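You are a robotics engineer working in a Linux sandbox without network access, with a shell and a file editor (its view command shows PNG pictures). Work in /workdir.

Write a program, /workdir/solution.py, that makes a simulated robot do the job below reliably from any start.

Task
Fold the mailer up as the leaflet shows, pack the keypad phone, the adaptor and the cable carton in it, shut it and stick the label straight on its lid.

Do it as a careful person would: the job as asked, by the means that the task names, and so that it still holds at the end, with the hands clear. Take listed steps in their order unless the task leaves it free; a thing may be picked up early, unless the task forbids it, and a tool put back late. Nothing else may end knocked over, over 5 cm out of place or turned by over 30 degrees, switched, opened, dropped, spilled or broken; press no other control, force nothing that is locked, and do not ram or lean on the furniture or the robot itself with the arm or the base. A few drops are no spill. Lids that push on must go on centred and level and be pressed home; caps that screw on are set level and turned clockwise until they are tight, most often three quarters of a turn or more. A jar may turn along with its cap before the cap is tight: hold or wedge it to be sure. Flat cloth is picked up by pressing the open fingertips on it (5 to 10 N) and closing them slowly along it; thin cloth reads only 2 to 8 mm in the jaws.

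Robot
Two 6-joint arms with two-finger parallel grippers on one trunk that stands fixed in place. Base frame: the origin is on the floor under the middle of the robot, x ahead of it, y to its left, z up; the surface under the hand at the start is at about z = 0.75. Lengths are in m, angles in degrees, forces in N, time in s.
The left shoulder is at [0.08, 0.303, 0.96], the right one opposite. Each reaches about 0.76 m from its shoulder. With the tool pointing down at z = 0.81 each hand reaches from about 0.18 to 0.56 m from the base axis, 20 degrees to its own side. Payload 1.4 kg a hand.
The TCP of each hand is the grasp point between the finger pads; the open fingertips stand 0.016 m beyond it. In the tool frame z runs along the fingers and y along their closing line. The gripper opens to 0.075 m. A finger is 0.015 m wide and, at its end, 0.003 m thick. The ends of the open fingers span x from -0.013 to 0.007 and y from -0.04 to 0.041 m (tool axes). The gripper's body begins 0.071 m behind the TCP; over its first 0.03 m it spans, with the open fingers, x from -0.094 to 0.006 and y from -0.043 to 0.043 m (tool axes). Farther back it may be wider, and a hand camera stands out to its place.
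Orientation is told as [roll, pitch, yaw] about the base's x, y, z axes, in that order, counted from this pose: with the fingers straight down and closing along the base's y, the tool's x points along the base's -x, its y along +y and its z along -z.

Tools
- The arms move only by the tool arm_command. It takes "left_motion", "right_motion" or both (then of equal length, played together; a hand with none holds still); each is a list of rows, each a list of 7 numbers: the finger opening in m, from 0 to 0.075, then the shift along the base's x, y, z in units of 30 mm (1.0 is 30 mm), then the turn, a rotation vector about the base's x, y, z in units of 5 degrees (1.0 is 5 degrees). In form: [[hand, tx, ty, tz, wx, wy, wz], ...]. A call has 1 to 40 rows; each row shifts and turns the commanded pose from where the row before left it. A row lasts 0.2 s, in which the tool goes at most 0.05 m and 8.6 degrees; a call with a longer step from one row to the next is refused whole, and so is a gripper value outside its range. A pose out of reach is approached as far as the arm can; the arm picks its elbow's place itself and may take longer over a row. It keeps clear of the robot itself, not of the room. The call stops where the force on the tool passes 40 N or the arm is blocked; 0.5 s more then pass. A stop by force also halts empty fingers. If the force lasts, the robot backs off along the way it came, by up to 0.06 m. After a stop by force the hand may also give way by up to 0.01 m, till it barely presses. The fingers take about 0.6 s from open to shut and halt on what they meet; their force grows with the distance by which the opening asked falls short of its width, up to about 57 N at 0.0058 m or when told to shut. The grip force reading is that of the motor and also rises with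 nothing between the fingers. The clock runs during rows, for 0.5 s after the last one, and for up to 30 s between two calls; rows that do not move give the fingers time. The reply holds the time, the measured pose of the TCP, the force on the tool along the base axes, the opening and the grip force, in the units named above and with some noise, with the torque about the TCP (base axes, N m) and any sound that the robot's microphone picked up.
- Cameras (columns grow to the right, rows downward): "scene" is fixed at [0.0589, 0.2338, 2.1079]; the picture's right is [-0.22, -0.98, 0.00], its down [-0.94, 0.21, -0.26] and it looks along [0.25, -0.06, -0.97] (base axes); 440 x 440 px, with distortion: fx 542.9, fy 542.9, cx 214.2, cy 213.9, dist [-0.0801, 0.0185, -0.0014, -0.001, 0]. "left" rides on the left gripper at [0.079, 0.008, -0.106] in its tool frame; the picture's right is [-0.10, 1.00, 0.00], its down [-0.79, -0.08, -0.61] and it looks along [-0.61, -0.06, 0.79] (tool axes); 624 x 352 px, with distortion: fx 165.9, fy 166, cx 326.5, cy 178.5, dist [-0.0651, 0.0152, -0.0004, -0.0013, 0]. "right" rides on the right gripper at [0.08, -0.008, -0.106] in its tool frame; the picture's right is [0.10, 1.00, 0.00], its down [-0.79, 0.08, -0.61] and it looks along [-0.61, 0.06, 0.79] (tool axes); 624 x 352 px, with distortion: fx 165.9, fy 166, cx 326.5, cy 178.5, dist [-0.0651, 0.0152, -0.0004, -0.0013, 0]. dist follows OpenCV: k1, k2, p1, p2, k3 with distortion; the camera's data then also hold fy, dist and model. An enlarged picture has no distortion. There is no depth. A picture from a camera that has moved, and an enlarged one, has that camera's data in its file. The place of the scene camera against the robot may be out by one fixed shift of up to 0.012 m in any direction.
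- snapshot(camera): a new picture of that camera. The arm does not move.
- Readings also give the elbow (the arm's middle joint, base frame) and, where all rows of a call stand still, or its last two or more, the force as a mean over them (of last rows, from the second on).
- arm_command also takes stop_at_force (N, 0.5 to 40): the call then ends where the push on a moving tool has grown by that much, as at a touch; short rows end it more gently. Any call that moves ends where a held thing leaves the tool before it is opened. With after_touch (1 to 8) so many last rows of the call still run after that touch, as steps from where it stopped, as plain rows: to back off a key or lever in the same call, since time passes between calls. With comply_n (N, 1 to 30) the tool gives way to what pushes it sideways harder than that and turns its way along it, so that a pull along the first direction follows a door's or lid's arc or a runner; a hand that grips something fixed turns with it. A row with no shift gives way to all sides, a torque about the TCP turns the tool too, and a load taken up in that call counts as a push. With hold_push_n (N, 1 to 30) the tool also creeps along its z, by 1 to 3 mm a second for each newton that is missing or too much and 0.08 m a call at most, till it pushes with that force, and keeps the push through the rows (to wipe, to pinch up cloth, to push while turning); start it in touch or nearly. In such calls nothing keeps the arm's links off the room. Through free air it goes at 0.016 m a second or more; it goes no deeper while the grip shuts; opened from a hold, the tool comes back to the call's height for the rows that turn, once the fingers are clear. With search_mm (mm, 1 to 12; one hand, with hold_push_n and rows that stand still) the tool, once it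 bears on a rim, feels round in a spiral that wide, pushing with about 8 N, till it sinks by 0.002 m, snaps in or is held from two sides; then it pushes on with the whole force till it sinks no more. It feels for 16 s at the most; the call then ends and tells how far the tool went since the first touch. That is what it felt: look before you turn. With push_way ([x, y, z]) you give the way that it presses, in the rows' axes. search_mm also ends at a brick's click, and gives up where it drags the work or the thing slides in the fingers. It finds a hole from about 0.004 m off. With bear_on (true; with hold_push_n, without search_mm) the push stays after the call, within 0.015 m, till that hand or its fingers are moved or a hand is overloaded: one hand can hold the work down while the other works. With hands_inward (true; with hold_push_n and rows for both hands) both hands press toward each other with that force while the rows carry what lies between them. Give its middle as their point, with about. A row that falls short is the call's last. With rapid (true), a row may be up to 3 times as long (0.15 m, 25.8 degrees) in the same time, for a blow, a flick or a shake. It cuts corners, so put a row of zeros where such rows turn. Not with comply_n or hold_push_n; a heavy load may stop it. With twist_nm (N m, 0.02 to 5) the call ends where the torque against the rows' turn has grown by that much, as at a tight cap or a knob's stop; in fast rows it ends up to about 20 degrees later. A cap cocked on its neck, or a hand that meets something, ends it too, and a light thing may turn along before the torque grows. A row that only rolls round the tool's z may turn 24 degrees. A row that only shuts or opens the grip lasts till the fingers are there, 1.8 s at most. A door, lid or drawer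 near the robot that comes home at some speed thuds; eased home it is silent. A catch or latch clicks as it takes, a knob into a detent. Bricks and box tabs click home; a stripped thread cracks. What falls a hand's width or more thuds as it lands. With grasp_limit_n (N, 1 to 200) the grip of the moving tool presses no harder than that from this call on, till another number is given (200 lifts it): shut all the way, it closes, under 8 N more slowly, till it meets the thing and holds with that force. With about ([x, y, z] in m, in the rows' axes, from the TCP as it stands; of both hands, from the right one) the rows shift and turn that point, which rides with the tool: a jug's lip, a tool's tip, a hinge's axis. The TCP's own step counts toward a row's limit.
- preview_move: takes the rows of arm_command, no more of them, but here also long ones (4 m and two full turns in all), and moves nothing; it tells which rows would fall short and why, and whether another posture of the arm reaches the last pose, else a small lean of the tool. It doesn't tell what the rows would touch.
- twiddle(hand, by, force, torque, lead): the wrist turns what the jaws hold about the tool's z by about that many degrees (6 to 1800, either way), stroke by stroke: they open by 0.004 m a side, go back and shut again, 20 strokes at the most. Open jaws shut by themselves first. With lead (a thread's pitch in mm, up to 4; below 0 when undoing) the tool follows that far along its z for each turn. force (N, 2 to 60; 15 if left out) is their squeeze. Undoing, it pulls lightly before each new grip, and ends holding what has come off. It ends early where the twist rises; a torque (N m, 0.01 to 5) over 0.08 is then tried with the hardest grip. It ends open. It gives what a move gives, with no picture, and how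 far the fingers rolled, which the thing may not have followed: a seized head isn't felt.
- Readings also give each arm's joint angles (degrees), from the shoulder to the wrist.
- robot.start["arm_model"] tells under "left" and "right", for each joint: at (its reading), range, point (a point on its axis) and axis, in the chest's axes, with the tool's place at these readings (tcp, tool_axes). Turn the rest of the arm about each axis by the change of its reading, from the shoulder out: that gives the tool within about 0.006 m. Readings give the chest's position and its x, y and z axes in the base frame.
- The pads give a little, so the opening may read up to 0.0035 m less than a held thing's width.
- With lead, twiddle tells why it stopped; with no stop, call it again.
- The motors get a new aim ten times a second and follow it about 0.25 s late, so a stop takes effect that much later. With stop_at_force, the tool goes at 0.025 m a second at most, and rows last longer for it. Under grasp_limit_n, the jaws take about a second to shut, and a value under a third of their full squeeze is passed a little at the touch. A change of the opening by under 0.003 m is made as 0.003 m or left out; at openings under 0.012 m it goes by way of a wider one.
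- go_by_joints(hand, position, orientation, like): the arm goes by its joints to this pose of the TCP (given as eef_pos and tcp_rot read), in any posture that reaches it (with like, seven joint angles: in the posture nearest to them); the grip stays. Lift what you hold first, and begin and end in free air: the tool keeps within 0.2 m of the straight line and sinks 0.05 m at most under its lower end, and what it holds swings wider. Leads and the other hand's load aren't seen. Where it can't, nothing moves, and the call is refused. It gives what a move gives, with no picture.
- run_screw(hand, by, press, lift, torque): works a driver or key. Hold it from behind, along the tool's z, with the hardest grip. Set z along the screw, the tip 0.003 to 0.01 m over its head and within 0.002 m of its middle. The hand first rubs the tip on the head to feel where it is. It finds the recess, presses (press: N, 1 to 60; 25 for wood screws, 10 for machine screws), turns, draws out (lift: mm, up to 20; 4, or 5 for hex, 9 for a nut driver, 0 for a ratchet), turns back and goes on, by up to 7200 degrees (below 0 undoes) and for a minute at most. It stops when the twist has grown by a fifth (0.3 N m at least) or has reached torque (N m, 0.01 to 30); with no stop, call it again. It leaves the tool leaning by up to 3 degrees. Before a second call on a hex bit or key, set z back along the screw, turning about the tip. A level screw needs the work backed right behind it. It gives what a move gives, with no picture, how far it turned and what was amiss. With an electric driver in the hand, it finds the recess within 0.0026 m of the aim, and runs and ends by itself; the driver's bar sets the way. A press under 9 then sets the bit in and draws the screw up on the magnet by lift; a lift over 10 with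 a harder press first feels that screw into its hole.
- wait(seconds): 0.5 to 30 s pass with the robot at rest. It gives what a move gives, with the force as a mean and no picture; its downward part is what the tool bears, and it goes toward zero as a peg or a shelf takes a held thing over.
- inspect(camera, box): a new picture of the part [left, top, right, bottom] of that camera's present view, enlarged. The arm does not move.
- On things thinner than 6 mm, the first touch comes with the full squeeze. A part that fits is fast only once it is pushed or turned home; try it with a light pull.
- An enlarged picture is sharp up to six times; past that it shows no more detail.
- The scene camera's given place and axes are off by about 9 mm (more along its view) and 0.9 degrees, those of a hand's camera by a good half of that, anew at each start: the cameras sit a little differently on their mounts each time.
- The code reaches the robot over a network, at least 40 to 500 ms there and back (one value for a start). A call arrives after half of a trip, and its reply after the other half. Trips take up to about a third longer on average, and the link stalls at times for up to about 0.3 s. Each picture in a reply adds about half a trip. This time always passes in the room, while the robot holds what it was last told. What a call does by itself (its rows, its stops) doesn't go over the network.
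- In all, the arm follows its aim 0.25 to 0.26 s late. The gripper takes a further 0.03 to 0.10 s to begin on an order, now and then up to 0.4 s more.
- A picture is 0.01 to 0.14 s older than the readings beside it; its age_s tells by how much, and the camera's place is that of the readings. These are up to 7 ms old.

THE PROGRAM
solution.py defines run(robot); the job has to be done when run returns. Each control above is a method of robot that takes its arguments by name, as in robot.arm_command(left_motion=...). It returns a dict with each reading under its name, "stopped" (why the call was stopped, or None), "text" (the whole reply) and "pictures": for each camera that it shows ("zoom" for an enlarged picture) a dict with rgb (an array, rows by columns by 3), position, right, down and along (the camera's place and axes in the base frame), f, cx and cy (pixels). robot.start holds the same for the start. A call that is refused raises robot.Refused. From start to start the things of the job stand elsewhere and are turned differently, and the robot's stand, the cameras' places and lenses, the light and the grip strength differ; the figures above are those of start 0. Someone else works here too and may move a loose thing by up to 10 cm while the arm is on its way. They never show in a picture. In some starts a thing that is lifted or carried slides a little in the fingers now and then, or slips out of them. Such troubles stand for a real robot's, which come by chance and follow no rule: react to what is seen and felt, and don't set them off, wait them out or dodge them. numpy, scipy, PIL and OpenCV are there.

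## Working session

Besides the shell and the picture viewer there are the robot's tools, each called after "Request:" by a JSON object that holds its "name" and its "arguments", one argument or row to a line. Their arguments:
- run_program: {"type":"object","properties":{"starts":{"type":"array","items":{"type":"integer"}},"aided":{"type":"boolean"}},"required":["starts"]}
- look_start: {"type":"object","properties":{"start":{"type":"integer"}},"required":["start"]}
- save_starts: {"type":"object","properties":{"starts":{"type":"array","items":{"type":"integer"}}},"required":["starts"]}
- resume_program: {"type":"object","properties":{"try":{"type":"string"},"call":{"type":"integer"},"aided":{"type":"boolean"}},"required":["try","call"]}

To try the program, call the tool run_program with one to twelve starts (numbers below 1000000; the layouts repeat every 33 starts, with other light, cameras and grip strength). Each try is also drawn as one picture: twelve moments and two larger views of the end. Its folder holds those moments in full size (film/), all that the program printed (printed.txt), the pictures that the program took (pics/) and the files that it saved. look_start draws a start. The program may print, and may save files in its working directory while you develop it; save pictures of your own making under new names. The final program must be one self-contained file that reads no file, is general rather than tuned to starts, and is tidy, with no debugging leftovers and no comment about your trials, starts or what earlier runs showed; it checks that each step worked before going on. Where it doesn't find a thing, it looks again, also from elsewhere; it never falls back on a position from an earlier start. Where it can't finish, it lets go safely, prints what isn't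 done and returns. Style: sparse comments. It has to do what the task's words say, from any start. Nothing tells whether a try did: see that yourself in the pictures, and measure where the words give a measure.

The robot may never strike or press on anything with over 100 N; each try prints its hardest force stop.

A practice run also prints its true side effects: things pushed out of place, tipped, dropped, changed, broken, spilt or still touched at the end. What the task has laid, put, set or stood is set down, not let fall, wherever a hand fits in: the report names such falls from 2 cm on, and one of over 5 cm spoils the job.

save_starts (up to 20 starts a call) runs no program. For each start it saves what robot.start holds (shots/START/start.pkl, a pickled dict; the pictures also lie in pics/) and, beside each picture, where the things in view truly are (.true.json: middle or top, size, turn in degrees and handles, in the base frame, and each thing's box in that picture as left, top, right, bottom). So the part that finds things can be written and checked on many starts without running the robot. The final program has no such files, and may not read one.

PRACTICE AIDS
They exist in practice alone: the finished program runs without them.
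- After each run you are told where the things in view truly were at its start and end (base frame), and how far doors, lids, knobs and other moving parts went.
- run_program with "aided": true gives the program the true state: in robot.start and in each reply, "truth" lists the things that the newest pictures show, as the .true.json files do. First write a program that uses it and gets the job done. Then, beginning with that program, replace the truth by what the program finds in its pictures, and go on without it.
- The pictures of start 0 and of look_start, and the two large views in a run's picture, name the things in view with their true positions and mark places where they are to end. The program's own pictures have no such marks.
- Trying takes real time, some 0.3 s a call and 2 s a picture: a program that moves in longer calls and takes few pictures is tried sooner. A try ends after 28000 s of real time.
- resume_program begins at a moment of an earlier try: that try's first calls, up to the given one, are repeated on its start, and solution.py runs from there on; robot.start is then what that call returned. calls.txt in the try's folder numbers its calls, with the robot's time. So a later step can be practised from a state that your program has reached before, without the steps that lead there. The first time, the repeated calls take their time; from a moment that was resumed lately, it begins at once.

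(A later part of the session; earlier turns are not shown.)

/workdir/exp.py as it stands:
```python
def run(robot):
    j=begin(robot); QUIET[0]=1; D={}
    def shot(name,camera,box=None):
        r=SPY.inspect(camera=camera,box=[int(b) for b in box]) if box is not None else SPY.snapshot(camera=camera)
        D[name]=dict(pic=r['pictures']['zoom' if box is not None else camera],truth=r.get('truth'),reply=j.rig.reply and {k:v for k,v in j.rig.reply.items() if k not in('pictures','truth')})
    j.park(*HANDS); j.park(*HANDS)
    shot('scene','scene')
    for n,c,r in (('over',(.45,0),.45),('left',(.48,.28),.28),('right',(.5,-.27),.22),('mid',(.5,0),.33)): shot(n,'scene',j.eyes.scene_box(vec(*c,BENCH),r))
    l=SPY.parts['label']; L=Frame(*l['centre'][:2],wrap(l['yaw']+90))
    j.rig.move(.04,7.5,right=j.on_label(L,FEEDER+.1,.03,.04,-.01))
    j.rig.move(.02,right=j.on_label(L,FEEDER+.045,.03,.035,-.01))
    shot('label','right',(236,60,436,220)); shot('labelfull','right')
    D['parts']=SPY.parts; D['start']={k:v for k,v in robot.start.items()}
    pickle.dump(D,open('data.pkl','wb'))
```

View /workdir/view/a.png

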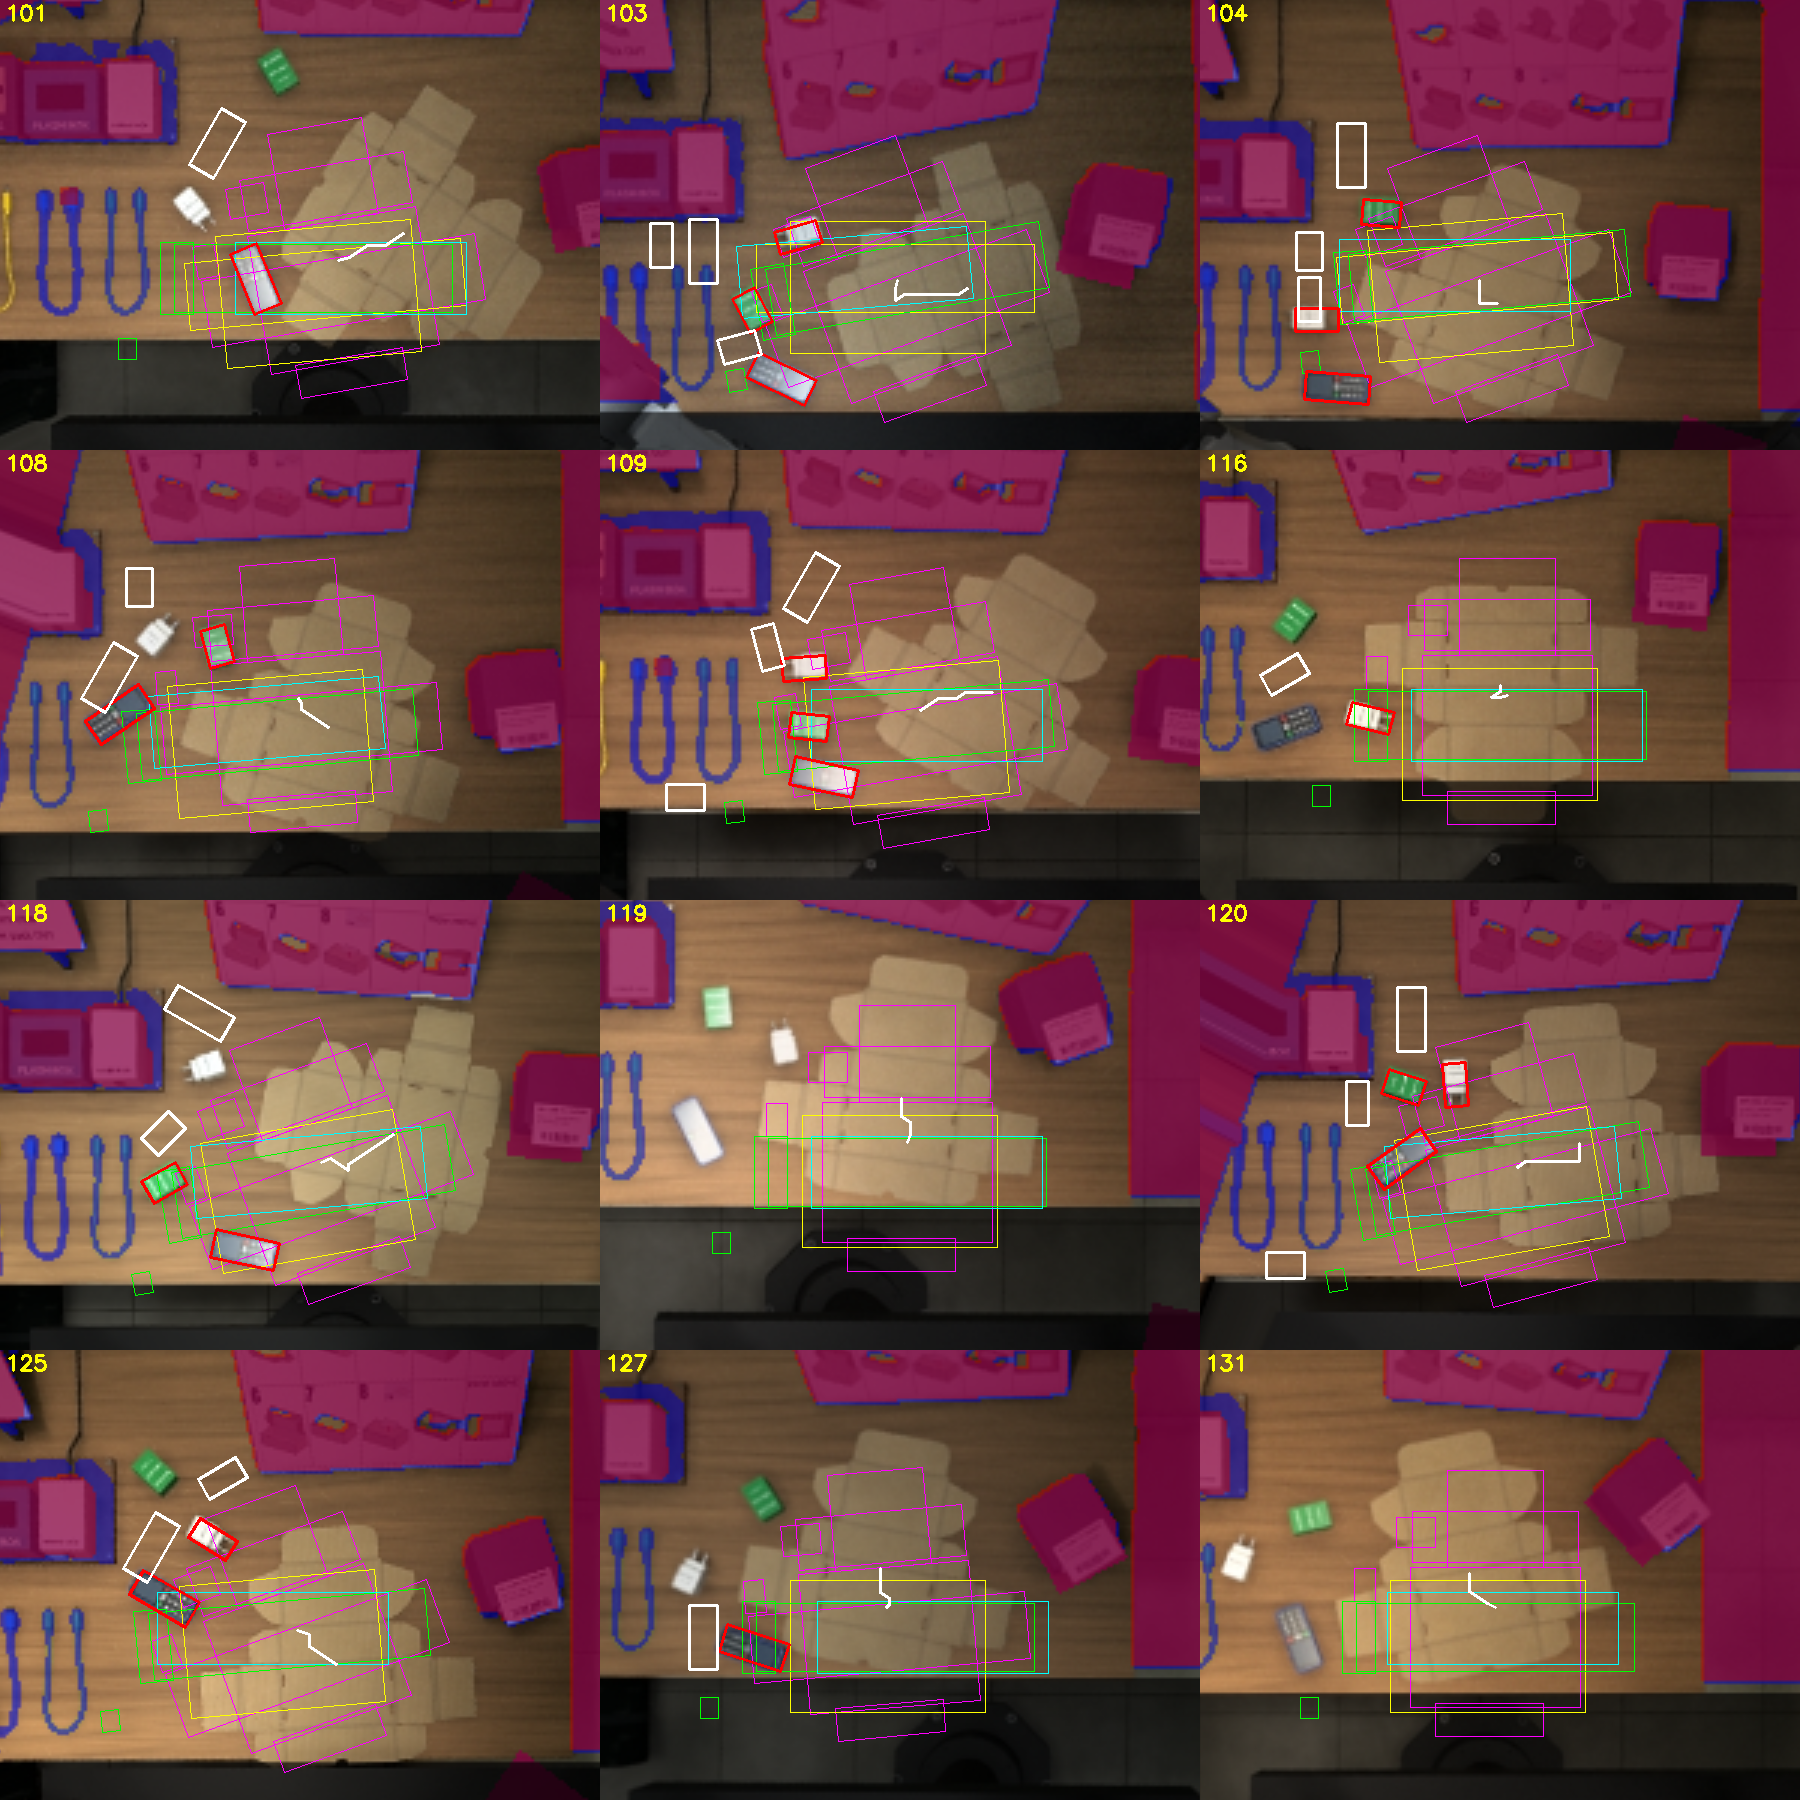

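```bash
cd /workdir && ls && ls src tools && wc -l src/*.py dev.py && cat build.sh
```

```text
__pycache__
build.sh
dev.py
exp.py
lib.py
pics
runs
shots
solution.py
src
start0
tools
view
src:
a_core.py
b_see.py
c_eyes.py
c_map.py
c_room.py
d_job.py
e_fold.py
f_shut.py
h_label.py

tools:
calib.py
calib2.py
chk.py
data.py
dry.py
drysum.py
env.py
foot.py
geo.py
layouts.py
mont.py
montage.py
opt.py
t_blank.py
t_body.py
t_body2.py
t_fric.py
t_room.py
t_stiff.py
t_things.py
tips.py
  313 src/a_core.py
  234 src/b_see.py
  125 src/c_eyes.py
  143 src/c_map.py
  172 src/c_room.py
   90 src/d_job.py
  236 src/e_fold.py
   76 src/f_shut.py
   32 src/h_label.py
  124 dev.py
 1545 total
#!/bin/bash
# build.sh final | build.sh [run# ckptname]
cd /workdir
if [ "$1" = final ]; then cat src/*.py > solution.py; python3 -m py_compile solution.py; exit; fi
python3 - "$@" <<'P'
import sys,glob,base64,zlib,pickle
st=''
if len(sys.argv)>2:
    run=sorted(glob.glob("/workdir/runs/"+(sys.argv[1] if "_" in sys.argv[1] else "%03d_*"%int(sys.argv[1]))))[-1]
    raw=open(run+'/ck_%s.pkl'%sys.argv[2],'rb').read(); st=base64.b64encode(zlib.compress(raw)).decode()
    print('resume',run.split('/')[-1],'call',pickle.loads(raw)[0])
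src=''.join(open(f).read() for f in sorted(glob.glob('/workdir/src/*.py')))
open('/workdir/solution.py','w').write(src+open('/workdir/dev.py').read()+'\nSTATE=%r\n'%st+open('/workdir/exp.py').read())
P
python3 -m py_compile solution.py
```

```bash
cd /workdir && cat src/a_core.py src/d_job.py
```

```text
"""Folds a roll-end mailer, packs three things in it, shuts it and labels it.

Lengths are in metres and angles in degrees. The mailer's frame has its origin on the bench under
the middle of the floor panel, u towards the lid, v to the left and z up.
"""
import copy
import itertools

import cv2
import numpy as np
from scipy.ndimage import distance_transform_edt
from scipy.optimize import least_squares
from scipy.sparse import csr_matrix
from scipy.sparse.csgraph import dijkstra
from scipy.spatial import cKDTree
from scipy.spatial.transform import Rotation

BENCH = 0.75
HANDS = ("left", "right")
SIDE = {"left": 1, "right": -1}
OTHER = {"left": "right", "right": "left"}
DOWN = np.diag([-1.0, 1.0, -1.0])
OPEN = 0.075
TIP = 0.016


class Trouble(Exception):
    """A step could not be finished."""


def vec(*a):
    return np.array(a, float)


def unit(a):
    return a / np.linalg.norm(a)


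def cross(a, b):
    return vec(a[1] * b[2] - a[2] * b[1], a[2] * b[0] - a[0] * b[2], a[0] * b[1] - a[1] * b[0])


def expm(w):
    return cv2.Rodrigues(np.asarray(w, float))[0]


def logm(R):
    return Rotation.from_matrix(R).as_rotvec()


def rx(a):
    return expm((np.radians(a), 0, 0))


def ry(a):
    return expm((0, np.radians(a), 0))


def rz(a):
    return expm((0, 0, np.radians(a)))


def sin(a):
    return np.sin(np.radians(a))


def cos(a):
    return np.cos(np.radians(a))


def wrap(a, period=360):
    return (a + period / 2) % period - period / 2


class Pose:
    """A place and orientation of the TCP, the finger opening, and the force and moment that the hand exerts."""

    def __init__(self, p, R, w, load=(0,) * 6):
        self.p, self.R, self.w, self.load = p, R, w, vec(*load)

    def point(self, x=0.0, y=0.0, z=TIP):
        return self.p + self.R @ vec(x, y, z)

    def shifted(self, d):
        return Pose(self.p + d, self.R, self.w, self.load)

    def opened(self, w):
        return Pose(self.p, self.R, w, self.load)

    def pushing(self, force, point=(0, 0, TIP)):
        return Pose(self.p, self.R, self.w, self.load + np.r_[force, cross(self.R @ vec(*point), force)])

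    def towards(self, other, s):
        turn = expm(s * logm(other.R @ self.R.T))
        return Pose(self.p + s * (other.p - self.p), turn @ self.R, self.w + s * (other.w - self.w),
                    self.load + s * (other.load - self.load))


class Frame:
    """A place and heading on the bench."""

    def __init__(self, x, y, yaw):
        self.o, self.yaw, self.R = vec(x, y, BENCH), yaw, rz(yaw)

    def out(self, p):
        return np.asarray(p, float) @ self.R.T + self.o

    def into(self, p):
        return (np.asarray(p, float) - self.o) @ self.R

    def pose(self, p, turn, w, point=(0, 0, TIP), push=(0, 0, 0)):
        """The pose, turned so from pointing down, that puts this point of the tool at p."""
        R = self.R @ turn @ DOWN
        return Pose(self.out(p) - R @ vec(*point), R, w).pushing(self.R @ push, point)

    def swung(self, pose, pivot, turn):
        pivot, turn = self.out(pivot), self.R @ turn @ self.R.T
        return Pose(pivot + turn @ (pose.p - pivot), turn @ pose.R, pose.w, pose.load)


class Arm:
    """Kinematics of one arm, and a linear model of how far it truly lies from its readings."""

    JOINTS = [0, 1, 3, 4, 5, 6]
    # joint zeros, sag, shift and tilt of the mount, link lengths, then the camera's shift and turn
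    MEAN = vec(*[0] * 6, 0.0005, 0.002, 0.007, 0.008, *[0] * 13)
    SPREAD = vec(*[0.012] * 3, *[0.04] * 3, 0.001, 0.002, 0.005, 0.01, *[0.004] * 3, 0.004, 0.004,
                 0.002, 0.002, *[0.004] * 3, *[0.006] * 3)
    STIFFNESS = vec(68, 68, 68, 11, 11, 10)
    FRICTION = np.radians([0.17, 0.72, 0.52, 0.42, 0.33, 0.33])
    DROOP = np.radians([0, 0, -0.28, 0.12, 0, 0])
    REVERSAL = np.radians([0.1, 0.15, 0.15, 0.3, 0.3, 0.3])

    def __init__(self, name, start):
        model = start["arm_model"][name]
        chest = vec(*start["chest position"])
        self.name = name
        self.zero = np.radians(model["at"])[self.JOINTS]
        self.limits = np.radians(model["range"])[self.JOINTS] + (0.04, -0.04)
        self.limits[2, 0] = 0.6
        self.points = np.array(model["point"])[self.JOINTS] + chest
        self.axes = np.array([unit(vec(*model["axis"][j])) for j in self.JOINTS])
        self.tcp = vec(*model["tcp"]) + chest
        self.tool = Rotation.from_matrix(np.array(model["tool_axes"]).T).as_matrix()
        self.errors = self.MEAN.copy()
        self.read(start)
        self.restart(self.reading.w)

    def restart(self, w):
        """Takes the measured pose for the commanded one, as the robot does after a stop."""
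        self.command, self.aim = self.reading.opened(w), self.actual.opened(w)
        self.wanted, self.heading, self.bias = self.q, np.zeros(6), np.zeros(3)

    def read(self, reply):
        n = self.name
        R = Rotation.from_euler("xyz", reply[n + "_tcp_rot"], degrees=True).as_matrix() @ DOWN
        self.reading = Pose(vec(*reply[n + "_eef_pos"]), R, float(np.clip(reply[n + "_width"], 0, OPEN)))
        self.q = np.radians(reply[n + "_joint angles"])[self.JOINTS]
        self.force = vec(*reply[n + "_contact_force"])

    def forward(self, q):
        R, t, axes, points = np.eye(3), np.zeros(3), [], []
        for axis, point, angle in zip(self.axes, self.points, q - self.zero):
            axes.append(R @ axis)
            points.append(R @ point + t)
            turn = expm(axis * angle)
            t = t + R @ (point - turn @ point)
            R = R @ turn
        p, axes, points = R @ self.tcp + t, np.array(axes), np.array(points)
        return p, R @ self.tool, np.vstack([np.cross(axes, p - points).T, axes.T]), points

    def inverse(self, pose, q, weight=0.2):
        """Joint angles for a pose, and how far they miss it; out of reach, the place goes before the turn."""
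        low, high = self.limits.T
        for _ in range(30):
            p, R, J, _ = self.forward(q)
            e = np.r_[pose.p - p, weight * logm(pose.R @ R.T)]
            if np.linalg.norm(e) < 2e-4:
                break
            J[3:] *= weight
            for _ in range(2):
                step = J.T @ np.linalg.solve(J @ J.T + 1e-5 * np.eye(6), e)
                J[:, (q <= low) & (step < 0) | (q >= high) & (step > 0)] = 0
            q = np.clip(q + step / max(1.0, abs(step).max() / 0.4), low, high)
            if abs(step).max() < 1e-3:
                break
        miss = np.linalg.norm(e)
        return (self.inverse(pose, q, 0.03)[0] if miss > 0.002 and weight > 0.1 else q), miss

    def error_terms(self, q):
        """The TCP's shift and turn for one unit of each of the arm's own errors."""
        p, R, J, pts = self.forward(q)
        masses = [(pts[1:3].mean(0), 1.2, 1), (pts[2:4].mean(0), 1.0, 2), (pts[3], 0.8, 3),
                  (p + R @ vec(-0.04, 0, -0.1), 0.7, 5)]
        load = [sum(cross(c - pts[j], (0, 0, -9.8 * m)) @ J[3:, j] for c, m, last in masses if last >= j)
                for j in range(1, 5)]
        shifts = [np.r_[d, 0, 0, 0] for d in np.eye(3)]
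        tilts = [np.r_[cross(a, p - pts[0]), a] for a in np.eye(3)[:2]]
        links = [np.r_[unit(pts[j + 1] - pts[j]), 0, 0, 0] for j in (1, 2)]
        return np.column_stack([J, J[:, 1:5] * load, *shifts, *tilts, *links])

    def corrected(self, pose, q, sign=1):
        e = sign * self.error_terms(q) @ self.errors[:-6]
        return Pose(pose.p + e[:3], expm(e[3:]) @ pose.R, pose.w)

    @property
    def actual(self):
        return self.corrected(self.reading, self.q)

    def reaches(self, *poses):
        q = self.q
        for pose in poses:
            q, miss = self.inverse(pose, q)
            if miss > 0.002:
                return False
        return True

    @property
    def lag(self):
        return self.aim.point() - self.actual.point()

    def lean_in(self, most):
        """Adds the push that makes up for the lag, up to so many newtons in the soft directions."""
        _, R, J, _ = self.forward(self.q)
        J = J[:3] + np.cross(J[3:].T, TIP * R[:, 2]).T
        give, ways = np.linalg.eigh(J / self.STIFFNESS @ J.T)
        most = np.maximum(most, 0.004 / give)
        self.bias = ways @ np.clip(self.bias @ ways + 0.75 * (self.lag @ ways) / give, -most, most)

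    def rows(self, way):
        """Command rows that lead the soft joints by their friction and by the push that is wanted."""
        q, rows = self.q, []
        for k, pose in enumerate(way):
            q, _ = self.inverse(pose, q)
            q, _ = self.inverse(self.corrected(pose, q, -1), q)
            wanted = q + self.forward(q)[2].T @ pose.pushing(self.bias).load / self.STIFFNESS
            self.heading = np.clip(self.heading + (wanted - self.wanted) / self.REVERSAL, -1, 1)
            self.wanted = wanted
            p, R = self.forward(wanted + self.FRICTION * self.heading + self.DROOP)[:2]
            while True:
                shift, turn = p - self.command.p, logm(R @ self.command.R.T)
                s = 1 / max(1.0, np.linalg.norm(shift) / 0.049, np.linalg.norm(turn) / np.radians(8.5))
                w = float(np.clip(pose.w, 0, OPEN))
                rows.append([w, *(s * shift / 0.03).tolist(), *(s * np.degrees(turn) / 5).tolist()])
                self.command = Pose(self.command.p + s * shift, expm(s * turn) @ self.command.R, w)
                if s == 1 or k < len(way) - 1:
                    break
        self.aim = way[-1]
        return rows


class Rig:
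    """Moves the two arms along paths that are given in true coordinates."""

    def __init__(self, robot):
        self.robot = robot
        self.arm = {h: Arm(h, robot.start) for h in HANDS}
        self.reply = robot.start

    def call(self, **arguments):
        self.reply = self.robot.arm_command(**arguments)
        for arm in self.arm.values():
            arm.read(self.reply)
        return self.reply["stopped"]

    @property
    def slipped(self):
        return "left the tool" in (self.reply.get("stopped") or "")

    def move(self, step=0.02, turn=6.0, rest=0, options=None, **paths):
        """Goes through the poses given for each hand; says whether it got to the end."""
        paths = {h: list(p) if isinstance(p, (list, tuple)) else [p] for h, p in paths.items()}
        ways = {h: [self.arm[h].aim] for h in paths}
        for k in range(max(map(len, paths.values()))):
            legs = {h: (ways[h][-1], p[min(k, len(p) - 1)]) for h, p in paths.items()}
            n = int(np.ceil(max(max(np.linalg.norm(b.p - a.p) / step, abs(b.w - a.w) / max(step, 0.006),
                                    np.degrees(np.linalg.norm(logm(b.R @ a.R.T))) / turn,
                                    np.linalg.norm(b.load - a.load) / 6, 1)
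                                for a, b in legs.values())))
            for h, (a, b) in legs.items():
                ways[h] += [a.towards(b, (i + 1) / n) for i in range(n)]
        rows = {h: self.arm[h].rows(way[1:] + way[-1:] * rest) for h, way in ways.items()}
        length = max(map(len, rows.values()))
        rows = {h: r + [[r[-1][0], 0, 0, 0, 0, 0, 0]] * (length - len(r)) for h, r in rows.items()}
        for i in range(0, length, 40):
            stopped = self.call(**{h + "_motion": r[i:i + 40] for h, r in rows.items()}, **options or {})
            short = [h for h in paths if f"{h} hand out of reach" in self.reply["text"]]
            for h in HANDS if stopped else paths if short and i + 40 < length else short:
                self.arm[h].restart(rows[h][i:i + 40][-1][0] if h in rows else self.arm[h].aim.w)
            if stopped or short:
                return False
        return True

    def follow(self, hand, poses, step=0.01, most=4.0, within=0.002, gate=1.0):
        """Goes through the poses, making up for light loads as they show; says whether it got there."""
        arm = self.arm[hand]
        for pose in poses:
            for _ in range(4):
                if not self.move(step, **{hand: pose}) and not self.slipped:
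                    return False
                lag = np.linalg.norm(arm.lag)
                if pose is poses[-1] and lag < within:
                    return True
                arm.lean_in(most)
                if pose is not poses[-1] and lag < gate:
                    break
        return lag < 3 * within

    def relax(self, hand):
        self.arm[hand].bias = np.zeros(3)

    def nudge(self, hand, shift, step=0.01):
        return self.move(step, **{hand: self.arm[hand].aim.shifted(vec(*shift))})


PARK = {"left": (0.23, 0.55, 0.98), "right": (0.25, -0.48, 0.98)}


def lean(hand, pitch=0.0, roll=0.0, yaw=0.0, swing=0.0):
    """A tool turned by yaw towards the other hand, its top leant out to its own side and to the robot,
    and the whole then swung round from that side towards the robot."""
    return rz(SIDE[hand] * swing) @ ry(-pitch) @ rx(-SIDE[hand] * roll) @ rz(-SIDE[hand] * yaw)


class Job:
    def __init__(self, robot):
        self.rig = Rig(robot)
        self.arm = self.rig.arm
        self.eyes = Eyes(self.rig)
        self.mailer = Mailer(Frame(0.4, 0, 0))

    @property
    def frame(self):
        return self.mailer.frame

    def pose(self, *arguments, **named):
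        return self.mailer.frame.pose(*arguments, **named)

    def park(self, *hands):
        spots = {h: Pose(vec(*PARK[h]), rz(SIDE[h] * 30) @ DOWN, OPEN) for h in hands}
        self.rig.move(0.04, 7.5, **spots)

    def find_blank(self):
        view = self.eyes.overview(vec(0.45, 0, BENCH), 0.45)
        score, mailer = search_blank(view)
        x, _, share = fit_outline(lambda x: ([view], mailer.varied(x)), vec(0.02, 0.02, 0.1), (6, 4, 3))
        self.mailer = mailer.varied(x)
        return score, share

    def track(self, *names):
        """Measures the mailer's place and these folds anew."""
        view, mailer = self.eyes.overview(self.frame.out((0.02, 0, 0.03)), 0.27), self.mailer
        x, covariance, share = fit_outline(lambda x: ([view], mailer.varied(x, names)),
                                           vec(0.02, 0.02, 0.1, *[0.2] * len(names)), (16, 12, 8, 5, 3, 3))
        self.mailer = mailer.varied(x, names)
        return share

    def calibrate(self, frame, places):
        shots, tips = [self.eyes.take("scene", self.eyes.scene_box(self.frame.out((0.07, 0, 0)), 0.29))], []
        for hand in HANDS:
            close = []
            for u, v, z, *turn in places:
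                self.rig.move(0.04, 7.5, **{hand: frame.pose((u, SIDE[hand] * v, z), lean(hand, *turn), OPEN)})
                shots.append(self.eyes.take(hand))
                if turn[0] > 20:
                    close.append(self.eyes.take(hand, (256, 110, 396, 210)))
            px = self.eyes.finger_tips(close) if close else None
            if px is not None:
                tips.append((close[0], px))
            self.rig.nudge(hand, (0, 0, 0.06), 0.04)
            self.park(hand)
        self.mailer, misfit = self.eyes.calibrate(shots, tips, self.mailer)
        return misfit

    def touch(self, p, turn, force=(0, 0, 0)):
        """The pose of the shut fingers whose lowest corner is at the height of p."""
        R = turn @ DOWN
        return self.pose(vec(*p) + (0, 0, 0.0055 * abs(R[2, 0]) + 0.003 * abs(R[2, 1])), turn, 0, push=force)

    def drag(self, frames, spots):
        """Presses two fingertips on these spots of the flat blank and slides it through the frames."""
        start, paths, ends = self.frame, {}, {}
        for hand, spot in spots.items():
            turn = rz(-start.yaw) @ lean(hand, 5, 25, 45)
            first = self.touch((*spot, Mailer.CARD), turn)
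            way = [f.out((*spot, 0)) - start.out((*spot, 0)) for f in [start] + frames]
            path = [first, first.pushing((0, 0, -5))]
            for a, b in zip(way, way[1:]):
                push = 3.2 * unit(b - a + 1e-9) - (0, 0, 5)
                path += [first.shifted(a).pushing(push), first.shifted(b).pushing(push)]
            last = first.shifted(way[-1])
            paths[hand] = path + [last.pushing((0, 0, -5)), last, last.shifted((0, 0, 0.02))]
            ends[hand] = last.shifted((0, 0, 0.1))
        self.rig.move(0.04, 7.5, **{h: p[0].shifted((0, 0, 0.08)) for h, p in paths.items()})
        self.rig.move(0.012, **paths)
        self.rig.move(0.04, **ends)
        self.park(*HANDS)


ROUGH = ((-0.02, 0.06, 0.12, 10, 10, 30), (0.0, 0.12, 0.12, 0, 25, 90))
FINE = ((0.0, 0.22, 0.09, 0, 10, 90), (0.08, 0.15, 0.09, 25, 30, 70), (-0.02, 0.12, 0.09, 0, 40, 90),
        (-0.11, 0.02, 0.07, 5, 10, 80), (-0.04, -0.03, 0.09, 30, 20, 40), (-0.07, 0.15, 0.06, -5, -10, 0),
        (0.0, 0.08, 0.08, 30, 0, -20), (-0.02, 0.02, 0.04, 15, 0, 0))
```

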